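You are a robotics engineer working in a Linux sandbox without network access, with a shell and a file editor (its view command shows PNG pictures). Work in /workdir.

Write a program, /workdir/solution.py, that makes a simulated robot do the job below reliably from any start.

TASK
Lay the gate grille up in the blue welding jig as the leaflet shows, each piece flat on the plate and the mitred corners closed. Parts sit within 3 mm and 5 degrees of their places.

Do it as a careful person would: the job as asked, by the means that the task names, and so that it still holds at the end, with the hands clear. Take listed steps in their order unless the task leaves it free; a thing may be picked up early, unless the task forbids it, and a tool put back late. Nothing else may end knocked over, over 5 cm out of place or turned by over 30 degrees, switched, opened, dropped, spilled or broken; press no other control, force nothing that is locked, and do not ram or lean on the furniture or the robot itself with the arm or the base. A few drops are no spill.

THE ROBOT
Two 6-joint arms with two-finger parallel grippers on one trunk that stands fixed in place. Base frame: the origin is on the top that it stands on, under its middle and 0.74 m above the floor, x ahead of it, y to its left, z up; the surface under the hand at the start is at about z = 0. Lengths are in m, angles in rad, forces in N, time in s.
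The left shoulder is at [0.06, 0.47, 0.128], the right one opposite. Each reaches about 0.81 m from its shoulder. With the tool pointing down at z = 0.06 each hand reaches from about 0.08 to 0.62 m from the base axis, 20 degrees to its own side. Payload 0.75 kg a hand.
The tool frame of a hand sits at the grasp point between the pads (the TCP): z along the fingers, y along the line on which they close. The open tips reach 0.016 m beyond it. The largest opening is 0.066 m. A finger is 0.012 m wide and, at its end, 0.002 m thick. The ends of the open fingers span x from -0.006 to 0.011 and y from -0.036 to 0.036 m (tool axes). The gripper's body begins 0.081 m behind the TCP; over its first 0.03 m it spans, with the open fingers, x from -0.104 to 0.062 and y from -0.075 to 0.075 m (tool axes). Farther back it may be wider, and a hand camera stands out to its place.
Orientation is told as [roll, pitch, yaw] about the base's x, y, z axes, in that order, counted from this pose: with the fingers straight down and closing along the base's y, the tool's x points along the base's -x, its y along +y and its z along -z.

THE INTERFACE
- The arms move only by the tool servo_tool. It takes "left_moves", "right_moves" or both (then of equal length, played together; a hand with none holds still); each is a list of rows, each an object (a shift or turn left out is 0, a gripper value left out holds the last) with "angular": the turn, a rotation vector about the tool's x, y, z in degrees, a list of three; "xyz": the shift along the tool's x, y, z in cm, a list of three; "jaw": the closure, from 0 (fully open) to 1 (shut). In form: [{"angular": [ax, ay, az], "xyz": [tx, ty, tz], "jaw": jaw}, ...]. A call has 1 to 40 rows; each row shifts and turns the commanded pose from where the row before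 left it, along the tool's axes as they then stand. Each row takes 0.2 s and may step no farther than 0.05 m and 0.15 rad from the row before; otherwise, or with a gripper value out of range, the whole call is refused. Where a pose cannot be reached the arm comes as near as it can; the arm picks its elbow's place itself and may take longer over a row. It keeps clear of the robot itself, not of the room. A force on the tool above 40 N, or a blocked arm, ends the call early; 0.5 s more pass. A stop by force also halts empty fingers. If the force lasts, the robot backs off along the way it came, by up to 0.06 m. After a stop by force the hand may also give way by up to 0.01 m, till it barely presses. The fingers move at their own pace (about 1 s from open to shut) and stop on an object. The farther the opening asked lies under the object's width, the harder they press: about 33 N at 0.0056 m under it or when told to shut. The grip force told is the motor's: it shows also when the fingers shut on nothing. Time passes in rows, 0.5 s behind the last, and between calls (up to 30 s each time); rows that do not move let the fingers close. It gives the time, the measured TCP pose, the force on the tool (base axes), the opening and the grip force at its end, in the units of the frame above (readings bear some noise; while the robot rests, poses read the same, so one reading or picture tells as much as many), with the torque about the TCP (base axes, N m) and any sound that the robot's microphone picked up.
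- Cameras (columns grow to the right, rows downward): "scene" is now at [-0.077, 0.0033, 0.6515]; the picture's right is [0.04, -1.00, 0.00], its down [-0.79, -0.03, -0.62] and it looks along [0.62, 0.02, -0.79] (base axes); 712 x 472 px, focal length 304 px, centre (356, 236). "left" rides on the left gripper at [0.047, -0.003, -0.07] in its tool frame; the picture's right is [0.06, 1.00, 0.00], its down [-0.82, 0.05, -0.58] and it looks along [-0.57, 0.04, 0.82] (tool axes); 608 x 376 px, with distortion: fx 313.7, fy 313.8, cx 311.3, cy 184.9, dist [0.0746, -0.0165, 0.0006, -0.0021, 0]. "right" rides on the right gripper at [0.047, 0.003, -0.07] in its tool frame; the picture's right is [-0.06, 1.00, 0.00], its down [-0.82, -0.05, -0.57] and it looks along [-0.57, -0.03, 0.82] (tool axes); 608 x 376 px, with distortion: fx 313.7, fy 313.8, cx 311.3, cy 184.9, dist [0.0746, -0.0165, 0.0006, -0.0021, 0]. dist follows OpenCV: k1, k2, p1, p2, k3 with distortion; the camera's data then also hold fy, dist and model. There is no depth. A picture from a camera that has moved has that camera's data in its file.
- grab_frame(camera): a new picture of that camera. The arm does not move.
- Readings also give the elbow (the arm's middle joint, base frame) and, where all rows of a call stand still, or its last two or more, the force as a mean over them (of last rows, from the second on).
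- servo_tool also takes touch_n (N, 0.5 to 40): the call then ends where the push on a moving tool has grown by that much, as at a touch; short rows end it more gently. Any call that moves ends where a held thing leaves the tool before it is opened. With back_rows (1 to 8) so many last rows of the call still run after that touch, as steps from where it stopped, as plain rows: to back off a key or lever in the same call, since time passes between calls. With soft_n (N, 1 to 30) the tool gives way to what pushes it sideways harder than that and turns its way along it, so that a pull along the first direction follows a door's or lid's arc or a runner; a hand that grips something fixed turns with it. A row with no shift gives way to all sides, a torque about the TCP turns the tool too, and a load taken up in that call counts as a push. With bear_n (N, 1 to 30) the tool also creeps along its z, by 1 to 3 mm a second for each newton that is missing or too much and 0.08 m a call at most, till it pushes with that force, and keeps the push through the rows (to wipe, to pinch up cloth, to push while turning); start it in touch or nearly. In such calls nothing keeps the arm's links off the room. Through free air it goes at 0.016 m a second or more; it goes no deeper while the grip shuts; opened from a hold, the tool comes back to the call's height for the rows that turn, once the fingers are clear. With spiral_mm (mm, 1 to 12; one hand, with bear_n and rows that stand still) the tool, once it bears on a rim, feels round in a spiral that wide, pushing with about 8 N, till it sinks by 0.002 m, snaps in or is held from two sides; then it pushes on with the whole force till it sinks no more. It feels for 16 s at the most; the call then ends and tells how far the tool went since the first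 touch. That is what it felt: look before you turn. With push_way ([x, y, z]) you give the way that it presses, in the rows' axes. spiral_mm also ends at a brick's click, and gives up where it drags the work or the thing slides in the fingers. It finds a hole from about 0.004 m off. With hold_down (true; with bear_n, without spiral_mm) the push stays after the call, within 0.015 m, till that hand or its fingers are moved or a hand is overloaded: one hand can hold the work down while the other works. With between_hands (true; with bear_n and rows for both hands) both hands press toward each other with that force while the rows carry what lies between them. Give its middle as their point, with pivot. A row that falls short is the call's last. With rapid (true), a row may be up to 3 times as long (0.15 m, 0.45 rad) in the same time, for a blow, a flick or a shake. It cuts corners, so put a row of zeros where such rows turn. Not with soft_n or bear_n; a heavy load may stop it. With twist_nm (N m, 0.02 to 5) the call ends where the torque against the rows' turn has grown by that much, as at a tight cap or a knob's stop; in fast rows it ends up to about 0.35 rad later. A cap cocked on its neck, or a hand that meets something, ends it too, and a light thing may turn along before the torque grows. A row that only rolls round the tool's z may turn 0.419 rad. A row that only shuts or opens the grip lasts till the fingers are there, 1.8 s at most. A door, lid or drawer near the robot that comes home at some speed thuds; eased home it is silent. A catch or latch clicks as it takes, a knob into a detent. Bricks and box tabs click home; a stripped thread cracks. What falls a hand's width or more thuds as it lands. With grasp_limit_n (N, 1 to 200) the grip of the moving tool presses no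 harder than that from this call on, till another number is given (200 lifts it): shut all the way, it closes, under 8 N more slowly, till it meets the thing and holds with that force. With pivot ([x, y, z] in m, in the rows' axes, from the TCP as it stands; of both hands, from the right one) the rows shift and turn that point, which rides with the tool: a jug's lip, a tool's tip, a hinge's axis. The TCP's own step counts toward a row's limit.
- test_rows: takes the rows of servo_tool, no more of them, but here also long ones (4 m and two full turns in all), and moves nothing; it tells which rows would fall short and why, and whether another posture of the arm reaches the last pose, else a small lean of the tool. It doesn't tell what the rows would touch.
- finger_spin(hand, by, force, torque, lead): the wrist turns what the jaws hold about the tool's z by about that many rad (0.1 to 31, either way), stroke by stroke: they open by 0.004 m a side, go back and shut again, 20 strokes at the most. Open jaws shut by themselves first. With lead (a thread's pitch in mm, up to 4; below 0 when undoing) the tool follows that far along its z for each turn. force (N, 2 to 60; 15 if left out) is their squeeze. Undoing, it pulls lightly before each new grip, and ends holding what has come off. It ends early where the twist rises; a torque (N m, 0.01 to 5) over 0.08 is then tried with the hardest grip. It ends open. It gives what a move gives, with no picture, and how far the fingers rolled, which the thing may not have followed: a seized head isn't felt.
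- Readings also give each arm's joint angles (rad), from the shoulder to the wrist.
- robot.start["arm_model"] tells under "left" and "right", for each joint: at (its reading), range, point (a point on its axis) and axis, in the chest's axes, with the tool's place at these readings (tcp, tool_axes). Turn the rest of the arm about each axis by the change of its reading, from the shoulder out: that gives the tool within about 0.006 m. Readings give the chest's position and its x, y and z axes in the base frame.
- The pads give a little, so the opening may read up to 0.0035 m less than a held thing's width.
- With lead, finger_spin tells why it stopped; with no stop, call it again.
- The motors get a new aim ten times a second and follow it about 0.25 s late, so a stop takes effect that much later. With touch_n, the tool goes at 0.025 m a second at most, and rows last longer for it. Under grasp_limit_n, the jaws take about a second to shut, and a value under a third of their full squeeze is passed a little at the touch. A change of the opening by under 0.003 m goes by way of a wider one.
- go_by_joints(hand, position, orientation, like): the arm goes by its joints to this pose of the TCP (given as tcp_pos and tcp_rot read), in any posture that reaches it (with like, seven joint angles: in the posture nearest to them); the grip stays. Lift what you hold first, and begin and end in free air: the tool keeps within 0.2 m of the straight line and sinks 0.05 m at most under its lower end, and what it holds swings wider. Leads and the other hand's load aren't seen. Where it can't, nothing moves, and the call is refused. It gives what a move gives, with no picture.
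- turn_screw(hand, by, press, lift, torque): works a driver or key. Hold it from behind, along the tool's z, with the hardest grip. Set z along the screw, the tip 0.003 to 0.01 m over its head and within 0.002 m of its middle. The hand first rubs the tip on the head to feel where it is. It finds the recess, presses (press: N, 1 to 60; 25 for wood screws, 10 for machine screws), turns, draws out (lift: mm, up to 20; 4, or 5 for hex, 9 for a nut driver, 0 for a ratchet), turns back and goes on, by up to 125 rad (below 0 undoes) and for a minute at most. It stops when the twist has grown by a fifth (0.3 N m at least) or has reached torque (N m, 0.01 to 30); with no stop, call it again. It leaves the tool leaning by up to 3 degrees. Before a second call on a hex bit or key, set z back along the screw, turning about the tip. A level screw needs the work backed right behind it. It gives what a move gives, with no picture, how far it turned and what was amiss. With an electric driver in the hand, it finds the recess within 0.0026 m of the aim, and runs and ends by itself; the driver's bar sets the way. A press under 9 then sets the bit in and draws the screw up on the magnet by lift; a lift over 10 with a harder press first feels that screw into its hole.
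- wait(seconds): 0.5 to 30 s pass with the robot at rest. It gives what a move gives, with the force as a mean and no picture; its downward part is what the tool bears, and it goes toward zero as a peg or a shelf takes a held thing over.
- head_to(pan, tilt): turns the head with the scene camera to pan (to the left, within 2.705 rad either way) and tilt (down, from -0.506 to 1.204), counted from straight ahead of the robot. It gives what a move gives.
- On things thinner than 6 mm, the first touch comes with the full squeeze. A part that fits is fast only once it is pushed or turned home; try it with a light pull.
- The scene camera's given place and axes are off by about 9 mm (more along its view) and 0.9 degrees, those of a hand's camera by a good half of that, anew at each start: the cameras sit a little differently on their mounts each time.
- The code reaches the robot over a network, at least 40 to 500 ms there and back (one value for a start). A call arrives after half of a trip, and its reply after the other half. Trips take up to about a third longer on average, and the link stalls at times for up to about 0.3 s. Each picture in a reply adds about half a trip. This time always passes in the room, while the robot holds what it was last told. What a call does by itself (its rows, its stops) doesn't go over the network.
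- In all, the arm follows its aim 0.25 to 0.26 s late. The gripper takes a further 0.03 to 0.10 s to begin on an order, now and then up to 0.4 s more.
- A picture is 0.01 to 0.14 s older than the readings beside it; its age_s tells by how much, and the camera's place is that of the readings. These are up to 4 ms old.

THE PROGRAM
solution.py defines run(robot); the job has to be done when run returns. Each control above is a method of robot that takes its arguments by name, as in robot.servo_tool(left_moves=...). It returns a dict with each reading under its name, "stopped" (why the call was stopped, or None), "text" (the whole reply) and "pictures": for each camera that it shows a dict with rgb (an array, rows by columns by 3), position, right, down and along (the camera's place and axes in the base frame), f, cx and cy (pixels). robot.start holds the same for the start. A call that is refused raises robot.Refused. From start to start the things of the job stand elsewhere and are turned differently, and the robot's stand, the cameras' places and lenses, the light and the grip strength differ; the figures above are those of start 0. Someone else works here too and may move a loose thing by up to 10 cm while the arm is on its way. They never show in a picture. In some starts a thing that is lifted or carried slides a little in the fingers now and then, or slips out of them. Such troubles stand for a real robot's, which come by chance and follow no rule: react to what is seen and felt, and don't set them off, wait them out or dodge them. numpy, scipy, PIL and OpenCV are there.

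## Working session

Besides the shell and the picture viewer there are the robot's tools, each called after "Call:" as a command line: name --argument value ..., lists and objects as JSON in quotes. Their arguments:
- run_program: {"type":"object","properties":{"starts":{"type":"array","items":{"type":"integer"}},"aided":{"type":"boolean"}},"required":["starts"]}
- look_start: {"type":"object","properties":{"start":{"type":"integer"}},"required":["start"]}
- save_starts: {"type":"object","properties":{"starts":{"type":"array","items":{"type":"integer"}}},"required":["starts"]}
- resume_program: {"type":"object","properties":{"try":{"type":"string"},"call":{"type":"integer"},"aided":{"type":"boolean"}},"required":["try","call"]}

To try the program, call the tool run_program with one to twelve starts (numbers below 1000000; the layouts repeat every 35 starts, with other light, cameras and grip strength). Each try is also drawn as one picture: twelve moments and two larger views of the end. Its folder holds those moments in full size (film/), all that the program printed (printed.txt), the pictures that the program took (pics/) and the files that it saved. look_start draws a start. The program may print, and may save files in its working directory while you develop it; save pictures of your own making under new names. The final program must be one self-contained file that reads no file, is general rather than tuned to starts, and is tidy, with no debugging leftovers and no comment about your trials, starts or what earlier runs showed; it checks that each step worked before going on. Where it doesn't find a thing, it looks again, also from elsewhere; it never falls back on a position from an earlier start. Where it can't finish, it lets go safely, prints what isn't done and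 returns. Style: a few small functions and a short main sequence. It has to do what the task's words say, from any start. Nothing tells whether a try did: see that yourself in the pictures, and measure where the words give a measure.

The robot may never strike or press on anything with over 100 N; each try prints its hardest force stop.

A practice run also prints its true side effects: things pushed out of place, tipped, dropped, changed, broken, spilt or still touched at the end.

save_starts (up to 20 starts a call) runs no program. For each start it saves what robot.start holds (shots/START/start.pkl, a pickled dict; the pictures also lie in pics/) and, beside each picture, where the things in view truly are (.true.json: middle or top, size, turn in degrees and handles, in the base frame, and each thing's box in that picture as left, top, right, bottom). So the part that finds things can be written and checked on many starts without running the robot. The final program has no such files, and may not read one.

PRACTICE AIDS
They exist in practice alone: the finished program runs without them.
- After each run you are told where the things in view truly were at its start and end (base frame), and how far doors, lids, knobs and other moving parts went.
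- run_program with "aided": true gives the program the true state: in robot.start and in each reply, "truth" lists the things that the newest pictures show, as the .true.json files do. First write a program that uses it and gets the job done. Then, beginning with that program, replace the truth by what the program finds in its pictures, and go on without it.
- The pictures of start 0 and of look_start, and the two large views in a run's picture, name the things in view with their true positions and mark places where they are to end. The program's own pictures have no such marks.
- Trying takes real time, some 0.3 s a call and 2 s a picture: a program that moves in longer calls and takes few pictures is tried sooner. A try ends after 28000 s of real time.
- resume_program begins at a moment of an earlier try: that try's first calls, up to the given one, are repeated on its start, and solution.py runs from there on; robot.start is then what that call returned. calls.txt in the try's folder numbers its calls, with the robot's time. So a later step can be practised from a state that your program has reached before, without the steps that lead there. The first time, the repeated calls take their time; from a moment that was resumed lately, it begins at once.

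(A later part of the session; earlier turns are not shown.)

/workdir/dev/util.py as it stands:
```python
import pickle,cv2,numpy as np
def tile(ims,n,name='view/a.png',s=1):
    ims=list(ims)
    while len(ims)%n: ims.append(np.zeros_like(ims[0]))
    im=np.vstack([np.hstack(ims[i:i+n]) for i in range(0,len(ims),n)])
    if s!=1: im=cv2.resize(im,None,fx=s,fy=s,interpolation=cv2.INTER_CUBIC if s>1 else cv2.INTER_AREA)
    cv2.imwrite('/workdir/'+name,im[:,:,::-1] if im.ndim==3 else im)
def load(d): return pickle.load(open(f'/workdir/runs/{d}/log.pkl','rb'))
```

View /workdir/view/a.png

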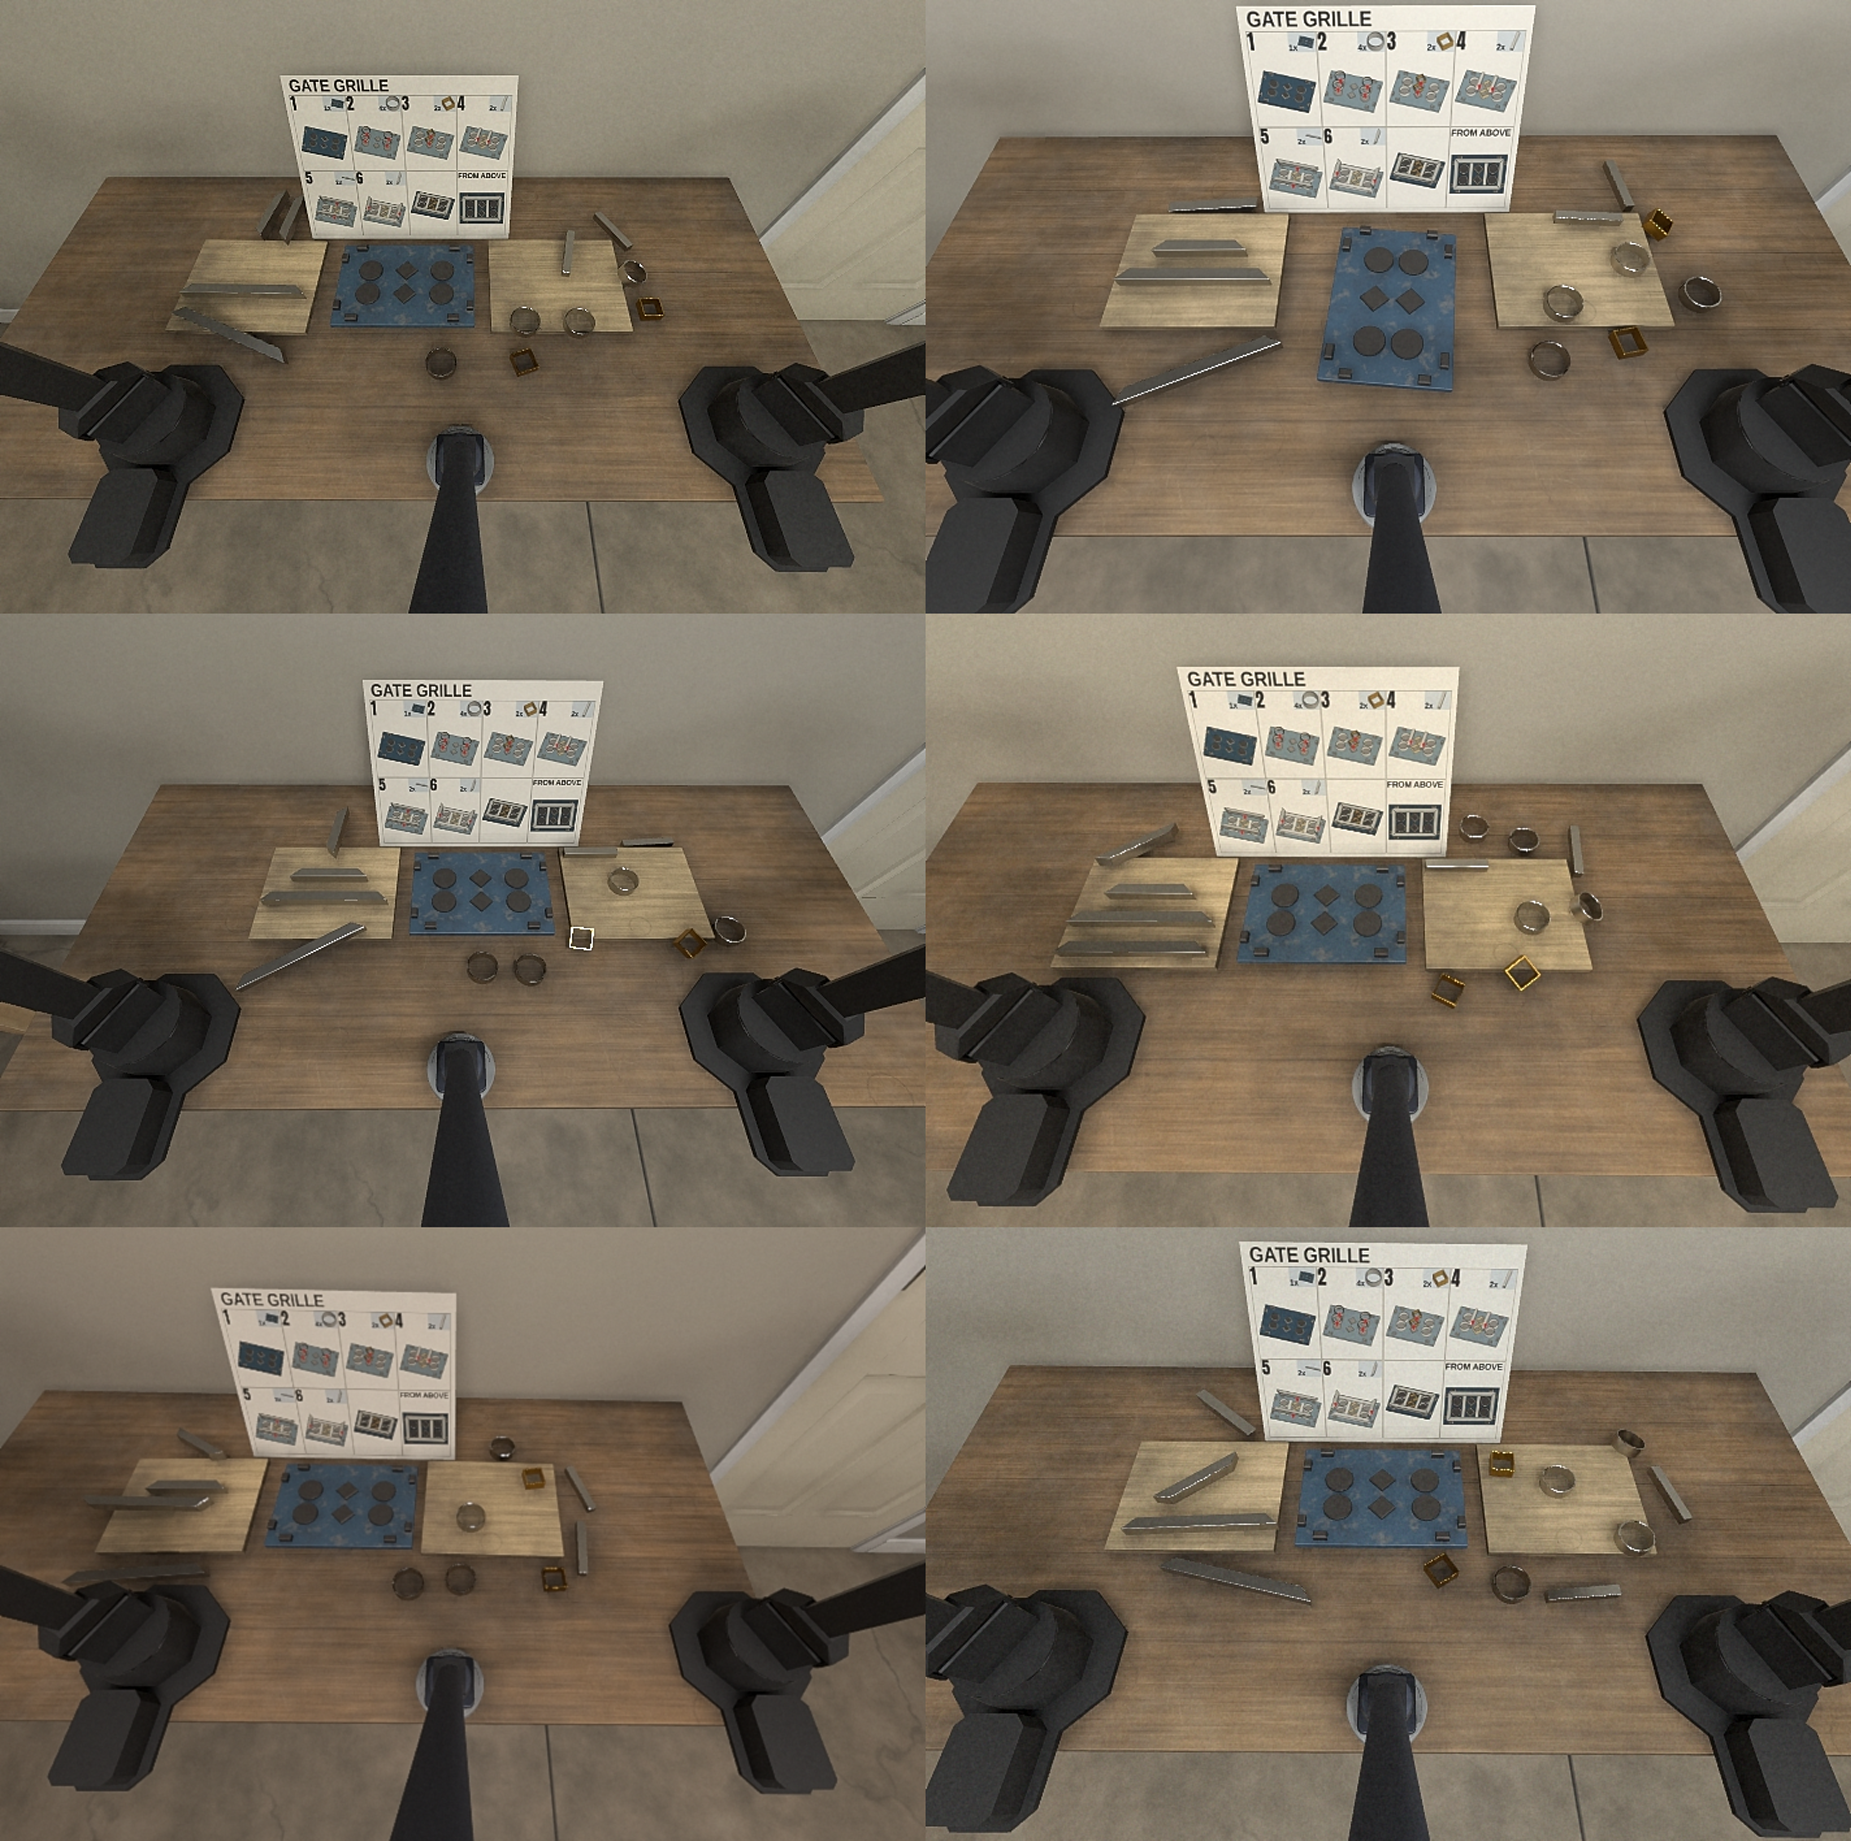

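View /workdir/view/b.png

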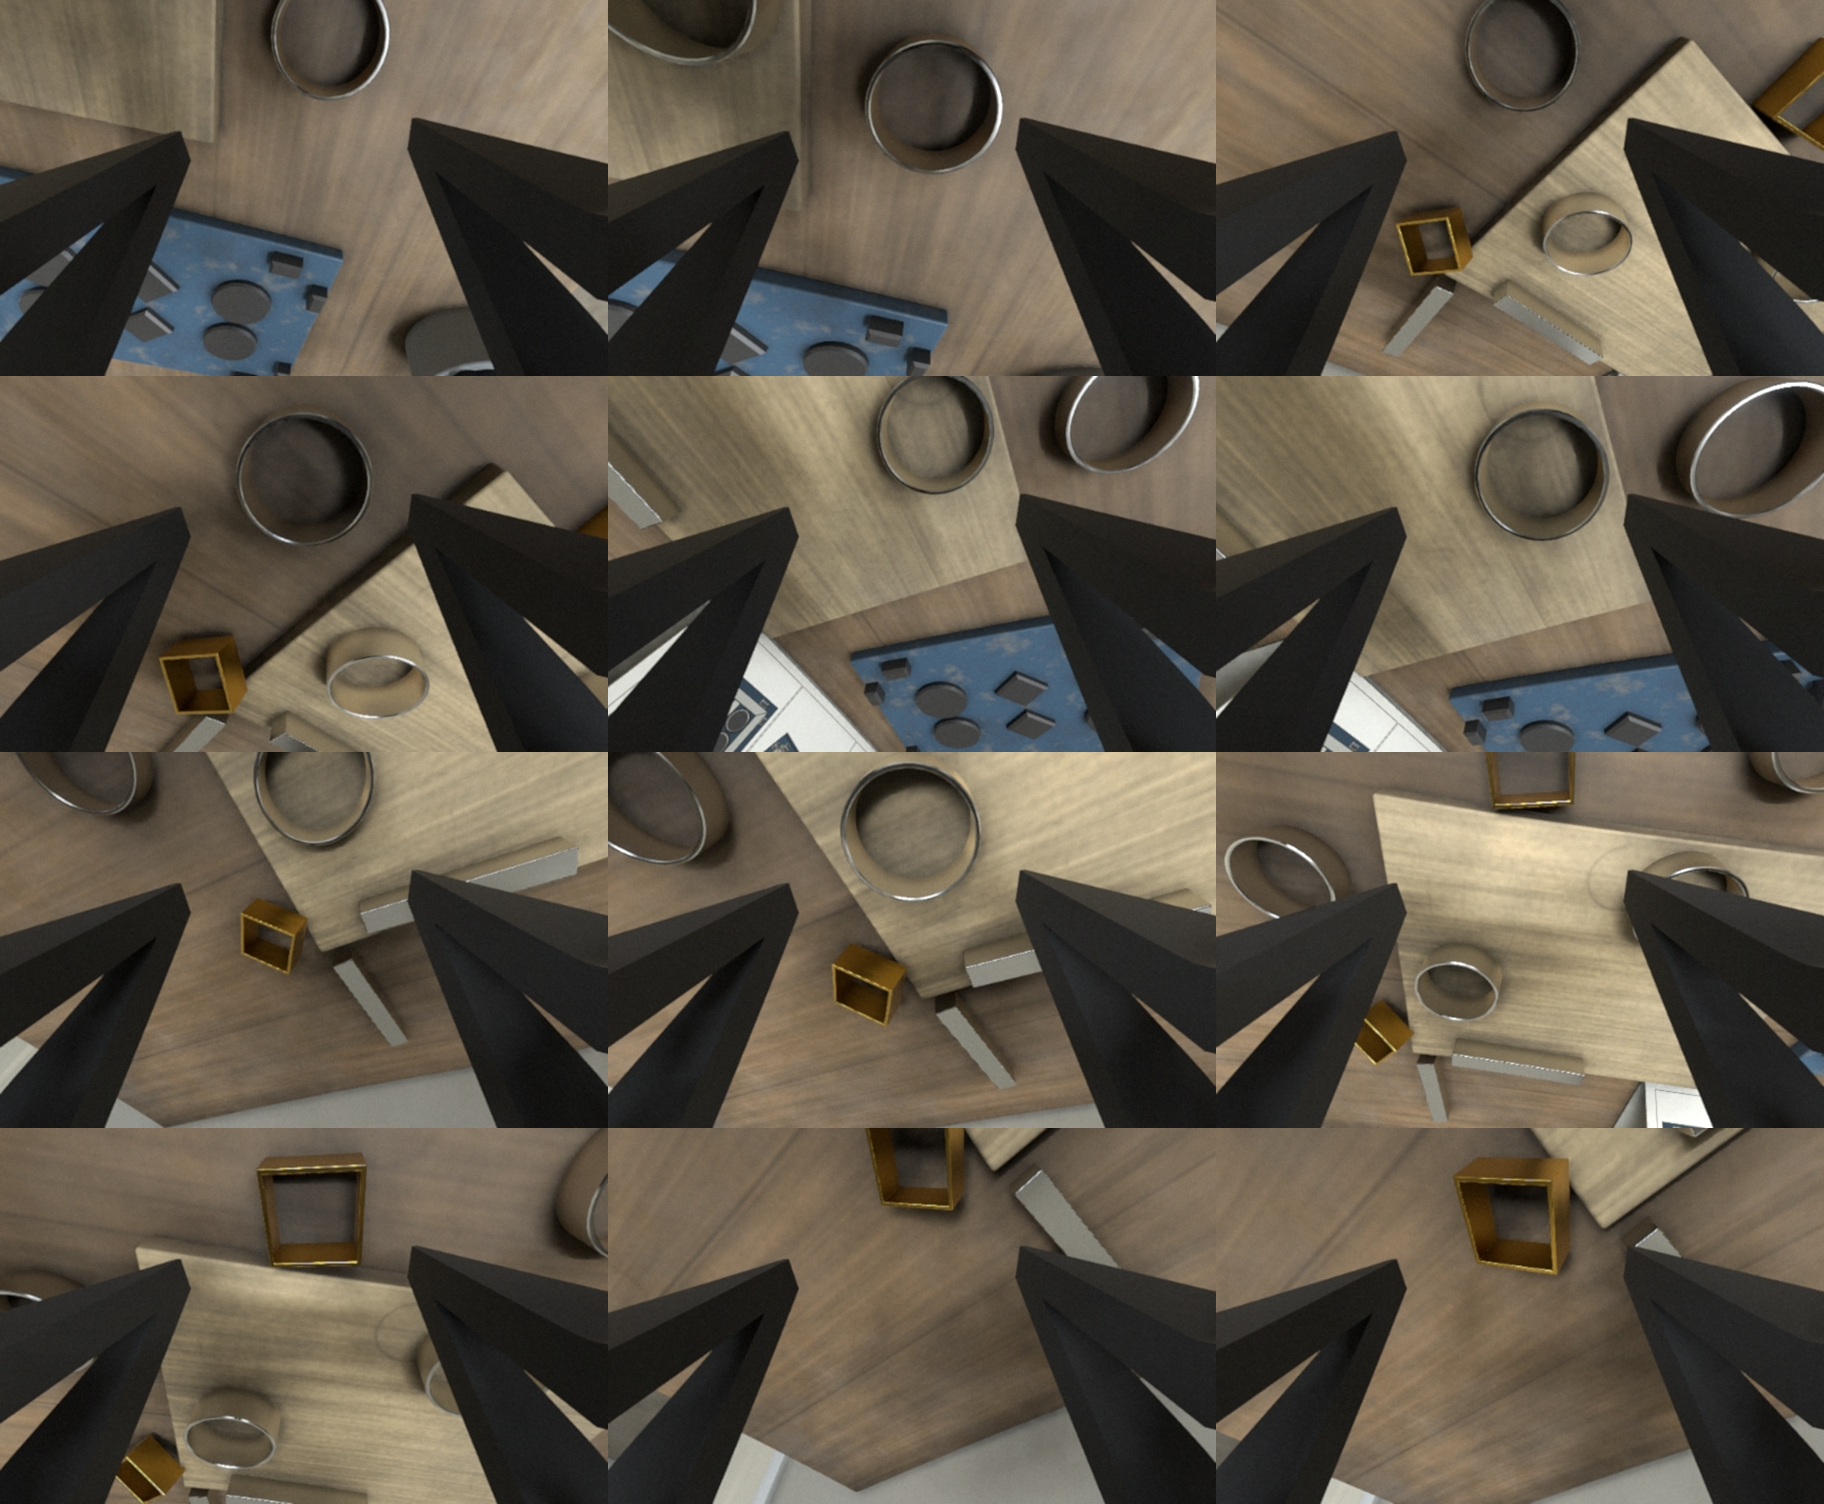

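```bash
cd /workdir/dev; cat > t1.py <<'E'
from util import *
ims=[]
for s in (44,50):
    L=load('006_start%d'%s)
    P=[l[3]['rgb'] for l in L if l[0]=='pic' and not isinstance(l[2],str)]
    ims+=[P[i] for i in (13,17,21,23)]
tile(ims,2,'view/b.png',1.25)
E
python3 t1.py
```

```text
(no output)
```

View /workdir/view/b.png

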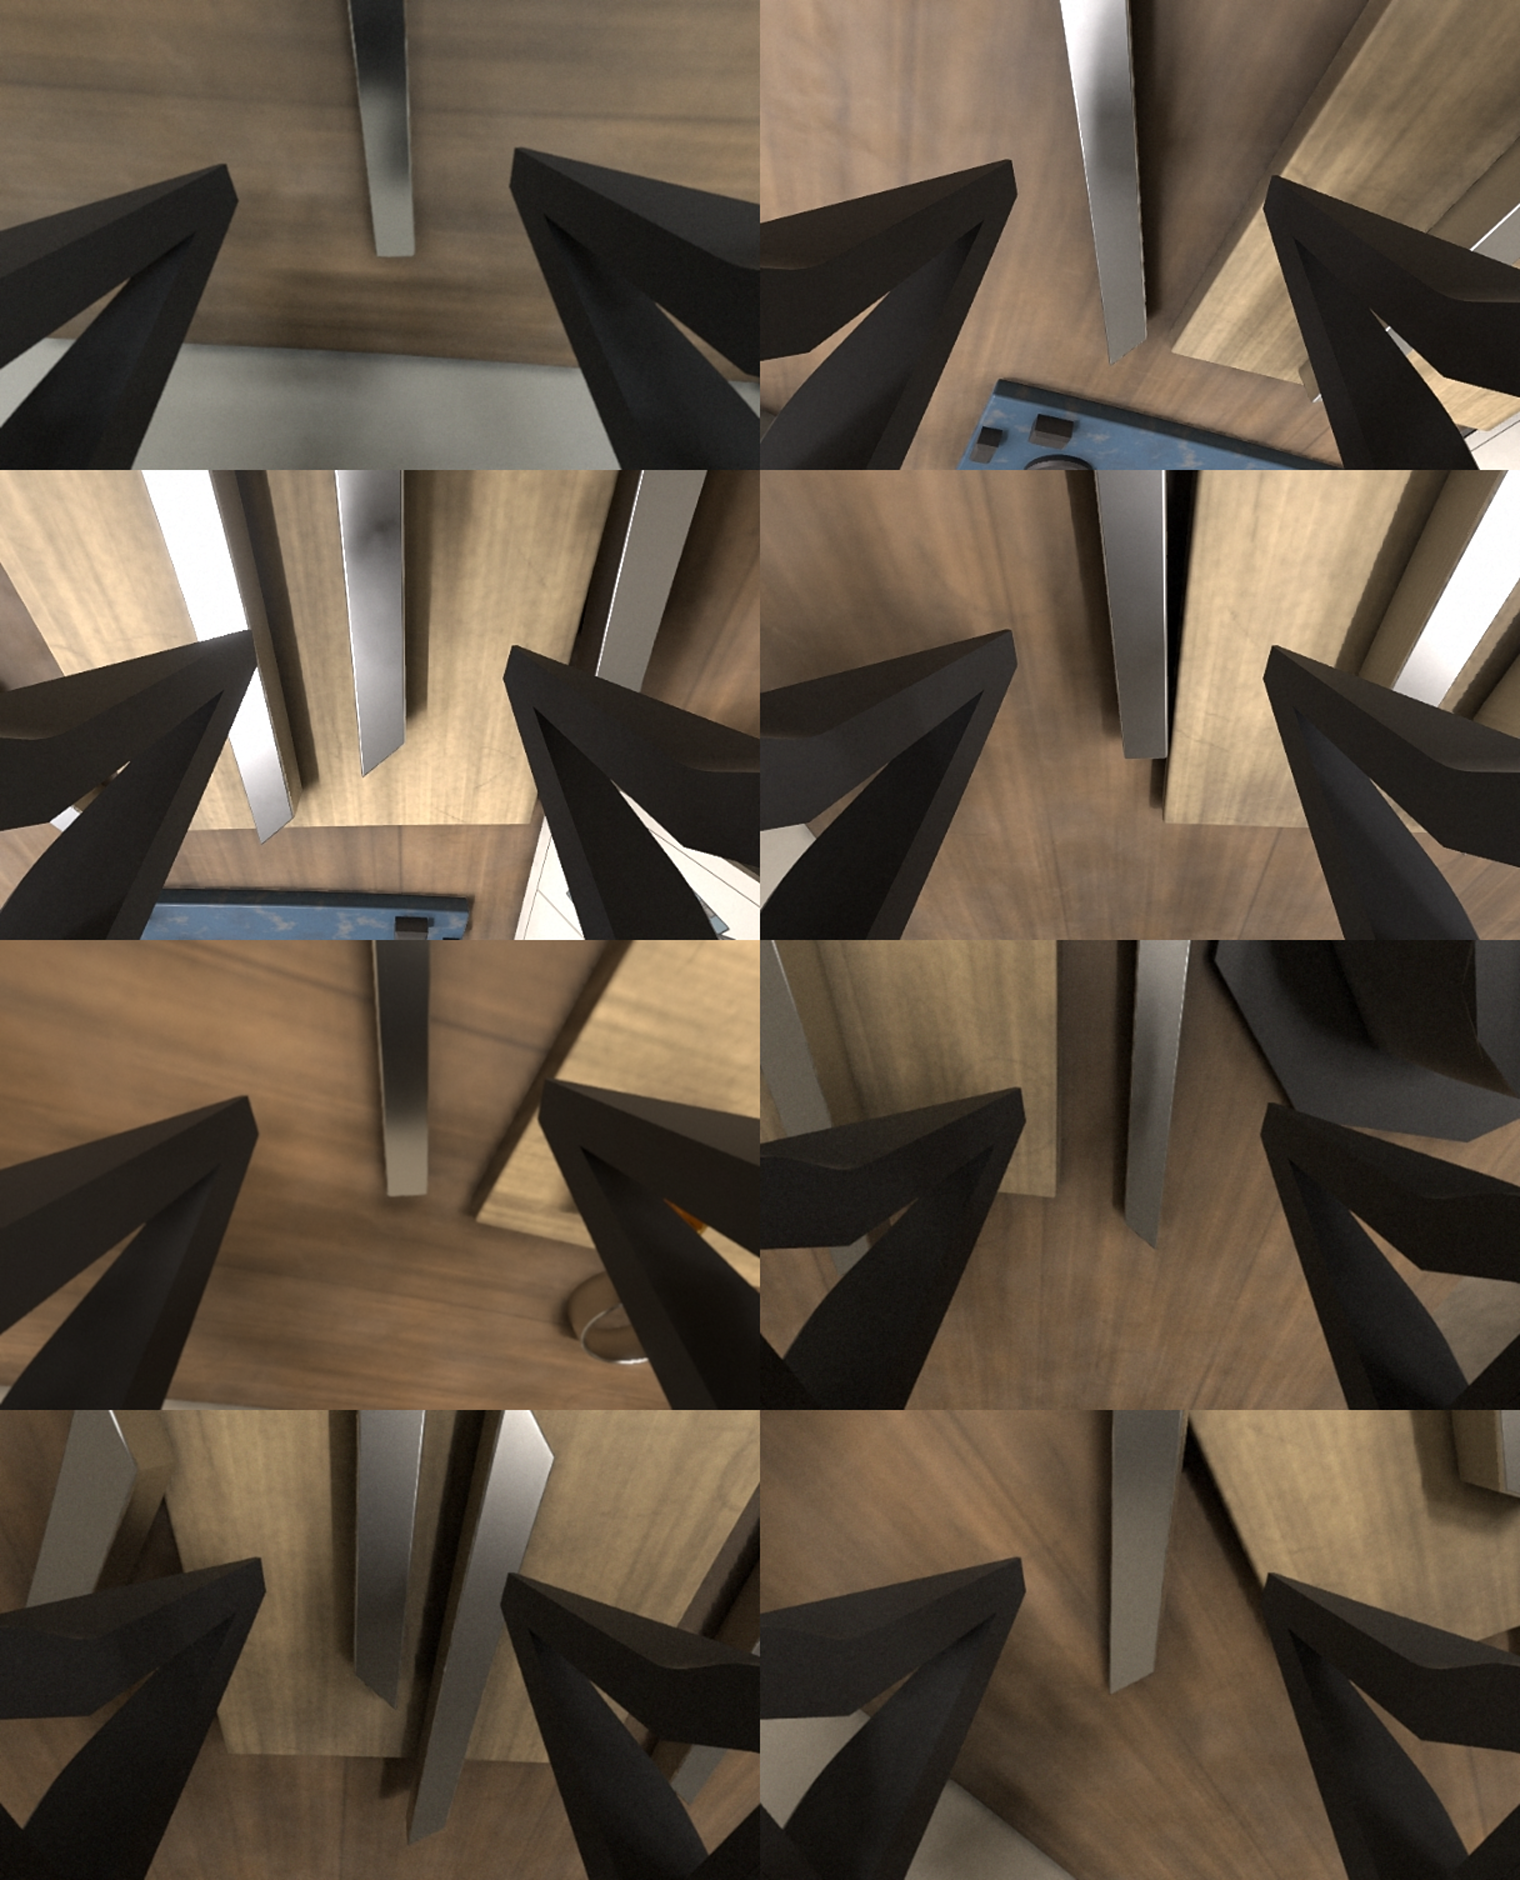

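```bash
mkdir -p /workdir/src; cd /workdir/src; cat > a_geometry.py <<'E'
"""Lays the gate grille up in the welding jig.

Poses are 4 x 4 matrices in the base frame; lengths are in metres, angles in radians.
"""
import itertools

import cv2
import numpy as np
from numpy.lib.stride_tricks import sliding_window_view
from numpy.linalg import inv, norm
from scipy.optimize import least_squares
from scipy.spatial import ConvexHull
from scipy.spatial.transform import Rotation

MM = 0.001


# ---------------------------------------------------------------- poses

def frame(shift=(0, 0, 0), turn=(0, 0, 0)):
    pose = np.eye(4)
    pose[:3, :3] = cv2.Rodrigues(np.array(turn, float))[0]
    pose[:3, 3] = shift
    return pose


def level(x=0.0, y=0.0, z=0.0, yaw=0.0):
    return frame((x, y, z), (0, 0, yaw))


def twist(six):
    return frame(six[:3], six[3:])


def between(a, b):
    """The shift and turn, in the axes of a, that lead from a to b."""
    step = inv(a) @ b
    return np.r_[step[:3, 3], Rotation.from_matrix(step[:3, :3]).as_rotvec()]


def apply(pose, points):
    return points @ pose[:3, :3].T + pose[:3, 3]


def heading(pose):
    return np.arctan2(pose[1, 0], pose[0, 0])


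def apart(a, b):
    return norm(a[:2, 3] - b[:2, 3])


def unit(vectors):
    return vectors / (norm(vectors, axis=-1, keepdims=True) + 1e-12)


# ---------------------------------------------------------------- shapes (drawn in mm)

def box(xs, ys, zs):
    return np.array(list(itertools.product(xs, ys, zs)), float)


def prism(sides, levels, x=0.0, y=0.0, phase=0.0):
    """Corners of a regular prism whose levels are (radius, height)."""
    angles = phase + np.arange(sides) * 2 * np.pi / sides
    return np.array([(x + r * np.cos(a), y + r * np.sin(a), z) for r, z in levels for a in angles])


def sharp_edges(corners, bore=False):
    """(start, end, normal, normal) for each edge of a convex solid, or of an upright bore."""
    hull = ConvexHull(corners)
    normals = hull.equations[:, :3] * ((-1, -1, 1) if bore else 1)
    for face, (triangle, neighbours) in enumerate(zip(hull.simplices, hull.neighbors)):
        for opposite, other in enumerate(neighbours):
            if other > face and normals[face] @ normals[other] < 0.95:
                yield *corners[np.delete(triangle, opposite)], normals[face], normals[other]


class Shape:
    """Convex solids, with points along the edges that a camera can see of them."""

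    def __init__(self, solids, edges=None, spacing=5.0):
        self.solids = [solid * MM for solid in solids]
        self.corners = np.vstack(self.solids)
        self.hulls = [np.unique(ConvexHull(s).equations.round(6), axis=0) for s in self.solids]
        rows = []
        for a, b, first, second in edges or [e for s in solids for e in sharp_edges(s)]:
            count = round(norm(b - a) / spacing)
            rows += [(a + (b - a) * (i + 0.5) / count, unit(b - a), first, second)
                     for i in range(count)]
        rows = np.array(rows)
        self.points, self.tangents, self.faces = rows[:, 0] * MM, rows[:, 1], rows[:, 2:]


class Piece(Shape):
    """One kind of piece: x along it, y across it, z up, with its places in the jig."""

    def __init__(self, name, body, turns, places, bore=None):
        edges = list(sharp_edges(body)) + ([] if bore is None else list(sharp_edges(bore, True)))
        super().__init__([body], edges)
        self.name, self.hollow, self.turns = name, bore is not None, turns
        self.length, self.width, self.height = np.ptp(self.corners, axis=0)
        self.places = [level(x * MM, y * MM, PLATE * MM + self.height / 2, np.radians(yaw))
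                       for x, y, yaw in places]


def mitred(half):
    return np.vstack([box((-half, half), (10,), (-10, 10)),
                      box((20 - half, half - 20), (-10,), (-10, 10))])


def jig_solids():
    yield box((-135, 135), (-95, 95), (0, PLATE))
    profile = [(0, PLATE), (0, 20.5), (2.7, 24), (12, 24), (12, PLATE)]
    for j in (1, -1):
        yield prism(4, [(23.1, PLATE), (23.1, PLATE + 3.8), (20, PLATE + 6)], 0, 27.6 * j)
        for i in (1, -1):
            yield prism(24, [(24.1, PLATE), (24.1, PLATE + 3.8), (22.6, PLATE + 6)],
                        72.2 * i, 27.6 * j)
            yield np.array([(i * (121 + d), j * 53.5 + e, z) for d, z in profile for e in (-11, 11)])
            yield np.array([(i * 95.7 + e, j * (76.6 + d), z) for d, z in profile for e in (-11, 11)])


def finger_outline(opening):
    """The flat outline that both fingers show to the hand's camera, counted from their tips."""
    outline = np.array([(13.6, 20.8, -43.4), (11.1, 15.4, -31), (4.9, 1.8, 0), (4.9, 0, 0),
                        (-4.9, 0, 0), (-19.8, 4.1, -41), (-30.2, 7, -69.7), (-30, 30, -60)])
    to_camera = np.array([0.45, 0, -0.9])
    solids, edges = [], []
    for mirror in np.array([(1, 1, 1), (1, -1, 1)]):
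        corners = (outline + (0, opening / MM / 2, 0)) * mirror
        solids.append(corners)
        for a, b, out in ((1, 2, (0.1, 0, 0)), (3, 4, (0, -0.1, 0)), (4, 5, (0, -0.1, 0))):
            edges.append((corners[a], corners[b], mirror * out + to_camera, mirror * out - to_camera))
    return Shape(solids, edges, spacing=2.0)


PLATE, BOARD_TOP = 12, 15
JIG = Shape(list(jig_solids()))
JIG_PLATE = Shape([next(jig_solids())])
BOARD = Shape([box((-130, 130), (-107.5, 107.5), (0, BOARD_TOP))], spacing=8)
RING = Piece("ring", prism(24, [(27.1, -10), (27.1, 10)]), 24,
             [(72.2 * i, 27.6 * j, 0) for i in (1, -1) for j in (1, -1)],
             bore=prism(24, [(25.2, -10), (25.2, 10)]))
DIAMOND = Piece("diamond", box((-19, 19), (-19, 19), (-10, 10)), 4,
                [(0, 27.6, 45), (0, -27.6, 45)], bore=box((-17, 17), (-17, 17), (-10, 10)))
BAR = Piece("bar", box((-54.5, 54.5), (-8, 8), (-8, 8)), 2, [(36, 0, 90), (-36, 0, 90)])
LONG_TUBE = Piece("long tube", mitred(119), 1, [(0, 65, 0), (0, -65, 180)])
SHORT_TUBE = Piece("short tube", mitred(75), 1, [(109, 0, -90), (-109, 0, 90)])
LEAFLET_ORDER = (RING, DIAMOND, BAR, LONG_TUBE, SHORT_TUBE)
E
cat > b_vision.py <<'E'


# ---------------------------------------------------------------- fitting shapes to pictures

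DARK, BRIGHT, BLUE = np.array([(-1, 0, 0), (1, 0, 0), (0, 1, 0)])


def blur(image, sigma):
    return cv2.GaussianBlur(image, (0, 0), sigma)


def sample(image, pixels):
    pixels = np.clip(pixels, -9, 9999).astype(np.float32)
    return cv2.remap(image, pixels[..., 0], pixels[..., 1], cv2.INTER_LINEAR,
                     borderMode=cv2.BORDER_REPLICATE)


def hidden(points, eye, things):
    """Which points the things, given as (shape, pose), hide from the eye."""
    covered = np.zeros(len(points), bool)
    for shape, pose in things:
        starts, end = apply(inv(pose), points), apply(inv(pose), eye)
        for hull in shape.hulls:
            pace = (end - starts) @ hull[:, :3].T + 1e-12
            crossing = -(starts @ hull[:, :3].T + hull[:, 3] + 0.2 * MM) / pace
            enters = np.where(pace < 0, crossing, 0).max(1, initial=0)
            covered |= enters < np.where(pace > 0, crossing, 1).min(1)
    return covered


class View:
    """A picture without distortion, as brightness, blueness and greenness in units of its grain."""

    def __init__(self, picture, pose):
        self.pose = pose
        self.lens = np.array([(picture["f"], 0, picture["cx"]),
                              (0, picture.get("fy", picture["f"]), picture["cy"]), (0, 0, 1)])
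        rgb = np.asarray(picture["rgb"], np.float32)
        source = np.dstack(cv2.initUndistortRectifyMap(
            self.lens, np.array(picture.get("dist", [0.0] * 5)), None, self.lens,
            rgb.shape[1::-1], cv2.CV_32FC1))
        red, green, blue = np.moveaxis(np.log(sample(blur(rgb, 0.6), source) + 25), 2, 0)
        self.tones = np.dstack([(red + green + blue) / 3, blur(blue - red, 0.6),
                                blur(green - (red + blue) / 2, 0.6)])
        steps = np.hypot(*np.gradient(self.tones, axis=(0, 1)))
        self.grain = 2 * np.median(steps[::3, ::3], axis=(0, 1)) + np.float32(0.002)
        self.clear = ((source > 1) & (source < np.array(rgb.shape[1::-1]) - 2)).all(2).astype(np.uint8)
        self.clear = cv2.erode(self.clear, np.ones((7, 7)), borderValue=0)

    def project(self, points):
        rays = apply(inv(self.pose), points) @ self.lens.T
        return rays[..., :2] / np.maximum(rays[..., 2:], 0.005)

    def blank(self, shape, pose, margin=7):
        """Leaves out the part of the picture that a shape covers."""
        for solid in shape.solids:
            outline = cv2.convexHull(self.project(apply(pose, solid)).astype(np.int32))
            cv2.fillConvexPoly(self.clear, outline, 0)
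            cv2.polylines(self.clear, [outline], True, 0, 2 * margin)

    def sees(self, points):
        return sample(self.clear, self.project(points)[None])[0] > 0

    def facing(self, shape, pose):
        """For each edge point, how many of its two faces look toward the camera."""
        rays = apply(inv(pose), self.pose[:3, 3]) - shape.points
        return (np.einsum("nfk,nk->nf", shape.faces, rays) > 0).sum(1)

    def edges(self, shape, pose, reach, tint=None, others=()):
        """Looks across each visible edge point for the picture's edge, up to reach pixels away.

        Gives the points' numbers, how the pose moves them across their edge, and the found edges'
        offsets and strengths. With a tint it takes only the outline, where that tint ends.
        """
        facing, points = self.facing(shape, pose), apply(pose, shape.points)
        index = np.flatnonzero((facing > 0 if tint is None else facing == 1) & self.sees(points))
        index = index[~hidden(points[index], self.pose[:3, 3],
                              list(others) + [(shape, pose)] * (shape is JIG))]
        if not len(index):
            return index, np.zeros((0, 6)), np.zeros(0), np.zeros(0)
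        pixels = self.project(points[index])
        slopes = np.stack([self.project(points[index] + 1e-5 * axis) - pixels
                           for axis in pose[:3, :3].T], 1) / 1e-5
        along = unit(np.einsum("nk,nkp->np", shape.tangents[index], slopes))
        across = along[:, ::-1] * (1, -1)
        across *= np.sign(np.einsum("nk,nkp,np->n", shape.faces[index].sum(1), slopes, across))[:, None]
        pull = np.einsum("nkp,np->nk", slopes, across)
        steps = np.arange(-reach - 1.5, reach + 1.51, 0.25)
        line = pixels[:, None] + steps[:, None] * across[:, None]
        tones = sum(sample(self.tones, line + side * along[:, None]) for side in (-2, 0, 2)) / 3
        change, steps = (tones[:, :-8] - tones[:, 8:]) / self.grain, steps[5:-5]
        change = norm(change, axis=2) if tint is None else np.maximum(change @ tint, 0)
        peak = (change[:, 1:-1] >= change[:, :-2]) & (change[:, 1:-1] >= change[:, 2:])
        change = change[:, 1:-1]
        best = (peak * change * np.exp(-(steps / reach) ** 2)).argmax(1)
        strength = (peak * change)[np.arange(len(best)), best]
        crest = np.maximum(change - 0.8 * strength[:, None], 0) * (abs(steps - steps[best, None]) < 1.6)
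        offset = crest @ steps / (crest.sum(1) + 1e-9)
        return index, np.c_[pull, np.cross(shape.points[index], pull)], offset, strength


def belief(strength):
    """How surely a change of tone, in units of grain, is the edge of a thing."""
    return strength ** 2 / (strength ** 2 + 25)


def fit(views, shape, guess, spread, reaches, tint=None, others=()):
    """Draws a shape onto the edges in the views, from coarse to fine.

    The spread tells how far the guess may be off, along and about its own axes; each view may
    also be a little off by itself. Gives the pose and the share of the edges that were found.
    """
    pose, slack = guess, np.zeros((len(views), 3))
    prior = np.r_[spread, np.full(slack.size, 0.7 * MM if len(views) > 1 else 1e-6)] ** -2.0
    for reach in reaches:
        rows, offsets, beliefs = [], [], []
        for i, view in enumerate(views):
            _, pull, offset, strength = view.edges(shape, pose @ frame(slack[i]), reach, tint, others)
            rows.append(np.c_[pull, np.kron(np.eye(len(views))[i], pull[:, :3])])
            offsets.append(offset)
            beliefs.append(belief(strength))
        rows, offsets, beliefs = np.vstack(rows), np.concatenate(offsets), np.concatenate(beliefs)
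        so_far, step, scale = np.r_[between(guess, pose), slack.ravel()], 0 * prior, reach / 3
        for _ in range(6):
            weight = beliefs / (1 + ((offsets - rows @ step) / scale) ** 2) / (3 * scale) ** 2
            step = np.linalg.solve(rows.T * weight @ rows + np.diag(prior),
                                   rows.T * weight @ offsets - prior * so_far)
        pose, slack = pose @ twist(step[:6]), slack + step[6:].reshape(-1, 3)
    found = beliefs * np.exp(-0.5 * (offsets - rows @ step) ** 2)
    return pose, found.sum() / max(len(found), 20)
E
cat > d_arm.py <<'E'


# ---------------------------------------------------------------- the arms' geometry

SHOULDER = {"left": np.array([0.06, 0.47, 0.128]), "right": np.array([0.06, -0.47, 0.128])}
UPPER_ARM, FOREARM, HAND = 0.3058, 0.3, 0.2
DOWN = frame(turn=(0, np.pi, 0))
TIPS = frame((4.4 * MM, 0, 14.5 * MM))


def forward(side, joints):
    """The TCP's pose at these joint angles."""
    waist, shoulder, elbow, roll, pitch, spin = joints
    return (frame(SHOULDER[side], (0, 0, waist)) @ frame(turn=(0, shoulder, 0))
            @ frame((0, 0, UPPER_ARM), (0, elbow, 0)) @ level(z=FOREARM, yaw=roll)
            @ frame(turn=(0, pitch, 0)) @ level(z=HAND, yaw=spin))


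def inverse(side, tcp):
    """The joint angles for a pose of the TCP; out of reach, the elbow comes out straight."""
    x, y, z = tcp[:3, 3] - HAND * tcp[:3, 2] - SHOULDER[side]
    bend = (x * x + y * y + z * z - UPPER_ARM ** 2 - FOREARM ** 2) / (2 * UPPER_ARM * FOREARM)
    waist, elbow = np.arctan2(y, x), np.arccos(max(-1, min(bend, 1)))
    shoulder = (np.arctan2(np.hypot(x, y), z)
                - np.arctan2(FOREARM * np.sin(elbow), UPPER_ARM + FOREARM * np.cos(elbow)))
    wrist = frame(turn=(0, -shoulder - elbow, 0)) @ level(yaw=-waist) @ tcp
    return np.array([waist, shoulder, elbow, np.arctan2(wrist[1, 2], wrist[0, 2]),
                     np.arccos(min(wrist[2, 2], 1)), np.arctan2(wrist[2, 1], -wrist[2, 0])])


def read_tcp(reply, side):
    turn = Rotation.from_euler("xyz", reply[side + "_tcp_rot"]).as_rotvec()
    return frame(reply[side + "_tcp_pos"], turn) @ DOWN


def read_camera(picture):
    axes = np.array([picture["right"], picture["down"], picture["along"]]).T
    return frame(picture["position"], Rotation.from_matrix(axes).as_rotvec())


class Calibration:
    """Where the fingertips truly are for a given reading, learnt from sightings of the jig."""

    SPREAD = np.r_[np.radians([1.2, 0.7, 0.7, 2.5, 2.5, 2.5]),
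                   0.015, 0.015, 0.004, np.radians([0.4, 0.4, 0.1]),
                   [1.5 * MM] * 3, np.radians([0.4] * 3)]

    def __init__(self, side):
        self.side, self.errors, self.sightings = side, np.zeros(18), []

    def tips(self, joints, errors=None):
        offsets, base, hand = np.split(self.errors if errors is None else errors, 3)
        shoulder = frame(SHOULDER[self.side])
        return (shoulder @ twist(base) @ inv(shoulder) @ forward(self.side, joints + offsets)
                @ TIPS @ twist(hand))

    def joints(self, tips):
        offsets, base, hand = np.split(self.errors, 3)
        shoulder = frame(SHOULDER[self.side])
        tcp = shoulder @ inv(shoulder @ twist(base)) @ tips @ inv(TIPS @ twist(hand))
        return inverse(self.side, tcp) - offsets

    def learn(self, joints, tips):
        self.sightings.append((joints, tips))
        noise = np.r_[[0.5 * MM] * 3, [0.003] * 3]

        def misfit(scaled):
            misses = [between(self.tips(q, scaled * self.SPREAD), seen) / noise
                      for q, seen in self.sightings]
            return np.r_[scaled, np.ravel(misses)]
        result = least_squares(misfit, self.errors / self.SPREAD, loss="soft_l1", f_scale=3, max_nfev=20)
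        self.errors = result.x * self.SPREAD


def find_mount(picture, reply, side):
    """The hand camera's true pose, counted from the fingertips, by the fingers' outline."""
    view = View(picture, inv(read_tcp(reply, side) @ TIPS) @ read_camera(picture))
    pose, found = fit([view], finger_outline(reply[side + "_opening"]), np.eye(4),
                      [0.006] * 3 + [0.01] * 3, (60, 40, 25, 15, 8, 4, 2, 2), DARK)
    return inv(pose) @ view.pose, found


def sight_jig(view, guess, rough=False, others=()):
    """The jig's pose as one view shows it, and the share of its edges that were found."""
    if rough:
        guess, _ = fit([view], JIG_PLATE, guess, [0.05] * 3 + [0.15] * 3, (60, 45, 30, 20, 12, 8, 5), BLUE)
    return fit([view], JIG, guess, [0.005] * 3 + [0.02] * 3, (8, 5, 3, 2, 1.5, 1.5), others=others)
E
cat > /workdir/dev/S.py <<'E'
import glob,time,sys
from util import *
for _f in sorted(glob.glob('/workdir/src/[a-y]_*.py')): exec(compile(open(_f).read(),_f,'exec'))
np.set_printoptions(precision=1,suppress=True,linewidth=200)
KIND={'grille ring':RING,'grille diamond':DIAMOND,'grille bar':BAR,'long mitred tube':LONG_TUBE,'short mitred tube':SHORT_TUBE}
U=np.r_[[1000]*3,[57.3]*3]
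_vi=View.__init__
def _init(s,p,pose): _vi(s,p,pose);s.rgb=p['rgb']
View.__init__=_init
def draw(view,things,s=2,crop=None,cols=((255,0,0),(0,255,0),(255,255,0),(0,255,255),(255,0,255))):
    im=cv2.resize((view.rgb*(.6+.4*view.clear[...,None])).astype(np.uint8),None,fx=s,fy=s,interpolation=cv2.INTER_CUBIC)
    for k,(sh,T) in enumerate(things):
        P=apply(T,sh.points);P=P[(view.facing(sh,T)>0)&view.sees(P)]
        if sh is JIG: P=P[~hidden(P,view.pose[:3,3],[(sh,T)])]
        for q in view.project(P): cv2.circle(im,tuple((q*s+(s-1)/2).round().astype(int).tolist()),1 if s>1.4 else 0,cols[(LEAFLET_ORDER.index(sh) if sh in LEAFLET_ORDER else k)%len(cols)],-1)
    if crop is not None:
        c,w,h=crop;c=view.project(np.array(c))*s;im=cv2.getRectSubPix(im,(w,h),(float(np.clip(c[0],w/2,im.shape[1]-w/2).round())-.5,float(np.clip(c[1],h/2,im.shape[0]-h/2).round())-.5))
    return im
def text(im,t):
    cv2.putText(im,t,(3,14),0,.45,(0,0,0),3);cv2.putText(im,t,(3,14),0,.45,(255,255,255),1);return im
E
cd /workdir/dev; cat > t1.py <<'E'
from S import *
for s in (36,44,45,49,50,52,55,57,61,63,69):
    L=load('006_start%d'%s);M={};C={h:Calibration(h) for h in SHOULDER}
    tr=[l[5] for l in L if l[0]=='pic' and l[2]=='survey'][0];j=tr[0];J=level(*j['centre'][:2],0,np.radians(j['yaw']))
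    out=[];E=[]
    for l in L:
        if l[0]!='pic' or l[1]=='scene': continue
        h=l[1]
        if l[2]=='fing': M[h],f=find_mount(l[3],l[4],h);out.append('f%.2f'%f);continue
        q=inverse(h,read_tcp(l[4],h));tips=C[h].tips(q);v=View(l[3],tips@M[h]);v.blank(finger_outline(.066),tips)
        if l[2]=='jig':
            t=time.time();T,f=sight_jig(v,J,True);C[h].learn(q,J@inv(T)@tips);out.append('j%.2f/%.1f'%(f,norm((between(C[h].tips(q),J@inv(T)@tips)*U)[:3])))
        elif l[2][0]=='low' and KIND[l[2][1]['name']].hollow and l[2][1]['tilt']==0:
            t=l[2][1];G=level(*t['centre'],np.radians(t['yaw']));k=KIND[t['name']]
            T,f=fit([v],k,G,[.005,.005,.005,.02,.02,.1],(10,6,4,2,2));E.append('%s %s %.2f'%(k.name[0],(T[:3,3]-G[:3,3])*1000,f))
    print(s,*out);print('   ',*E)
E
time python3 t1.py
```

```text
36 f0.98 f0.94 j0.67/0.0 j0.63/0.4 j0.63/0.0 j0.59/0.1
    r [ 0.  -1.3 -1.3] 0.58 r [ 0.  -1.2 -0.2] 0.59 r [ 0.2 -0.5 -2.9] 0.61 d [-0.  -0.5 -0.6] 0.71 d [ 0.  -2.6  1.1] 0.69
44 f0.95 f0.96 j0.58/0.0 j0.60/0.1 j0.67/0.0 j0.65/0.1
    r [-3.6  0.9  0.3] 0.69 r [-2.2 -2.5  1.4] 0.25 r [-3.5 -0.6  0.7] 0.61 r [-0.7 -1.2 -0.7] 0.21 d [-2.7 -0.1 -0.4] 0.48
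45 f0.92 f0.84 j0.64/0.0 j0.62/0.1 j0.55/0.0 j0.50/0.3
    r [-2.7 -0.1  0.2] 0.68 r [-1.   0.4  0.5] 0.61 r [ 2.1  0.9 -0.8] 0.07 r [-0.5  0.4  0.8] 0.58
49 f0.91 f0.93 j0.57/0.0 j0.52/0.2 j0.60/0.0 j0.55/0.2
    r [-1.2 -3.1 -2.5] 0.39 r [-1.2 -0.7 -1.2] 0.41 r [-0.4 -2.9 -3.1] 0.39 d [-1.8  0.7  0. ] 0.64
50 f0.97 f0.89 j0.64/0.0 j0.51/0.1 j0.59/0.0 j0.54/0.1
    r [ 0.5 -1.9 -1.5] 0.62 r [ 1.5 -1.8 -0.1] 0.66 r [ 0.6 -0.5 -0.7] 0.69 r [-0.7 -1.9 -1.3] 0.59 d [ 1.9 -2.   0.3] 0.71 d [ 0.8  0.5 -0.2] 0.69
52 f0.96 f0.96 j0.66/0.0 j0.63/0.3 j0.68/0.0 j0.63/0.1
    r [-0.7 -0.1 -0.2] 0.68 r [-0.8 -0.1  0.5] 0.58 r [-0.2  1.2 -0.3] 0.67 d [-0.1  0.7  0.5] 0.70 d [-0.3  0.3 -0.1] 0.68
55 f0.96 f0.90 j0.65/0.0 j0.62/0.1 j0.68/0.0 j0.61/0.1
    r [-2.1 -1.4 -1.8] 0.27 r [-3.6 -0.4 -0.1] 0.43 r [-2.3 -2.2 -1.8] 0.44 d [-2.7  0.1  0.9] 0.41 d [-0.7 -1.9 -2. ] 0.35
57 f0.94 f0.97 j0.60/0.0 j0.58/0.2 j0.73/0.0 j0.72/0.1
    r [ 1.8 -1.   2.2] 0.57 r [ 1.2 -0.3  0.6] 0.49 r [ 2.3 -1.8  0.8] 0.56 d [ 2.5 -0.8  1.9] 0.69
61 f0.97 f0.93 j0.73/0.0 j0.71/0.2 j0.68/0.0 j0.62/0.1
    r [-1.6  0.4  1. ] 0.68 r [-2.4 -0.5 -1.8] 0.50 r [-0.9  0.9  1.1] 0.71 d [-2.5 -0.4  1.4] 0.70 d [-3.5  0.3  1.1] 0.79
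63 f0.95 f0.93 j0.64/0.0 j0.60/0.1 j0.66/0.0 j0.48/0.9
    r [-1.7 -2.5  0.7] 0.64 r [-0.  -3.1 -2.6] 0.44 r [-2.4 -1.3 -2.1] 0.49 r [-1.8 -1.7  0.1] 0.65 d [-2.8 -2.7  0.7] 0.69
69 f0.97 f0.97 j0.69/0.0 j0.66/0.2 j0.73/0.0 j0.71/0.1
    r [-0.3 -0.1 -0.4] 0.02 r [-1.   1.1 -1.7] 0.29 d [-0.5 -1.9 -5.8] 0.36 d [-4.5 -0.6  1.3] 0.54
real	0m12.973s
user	0m12.713s
sys	0m0.918s
```

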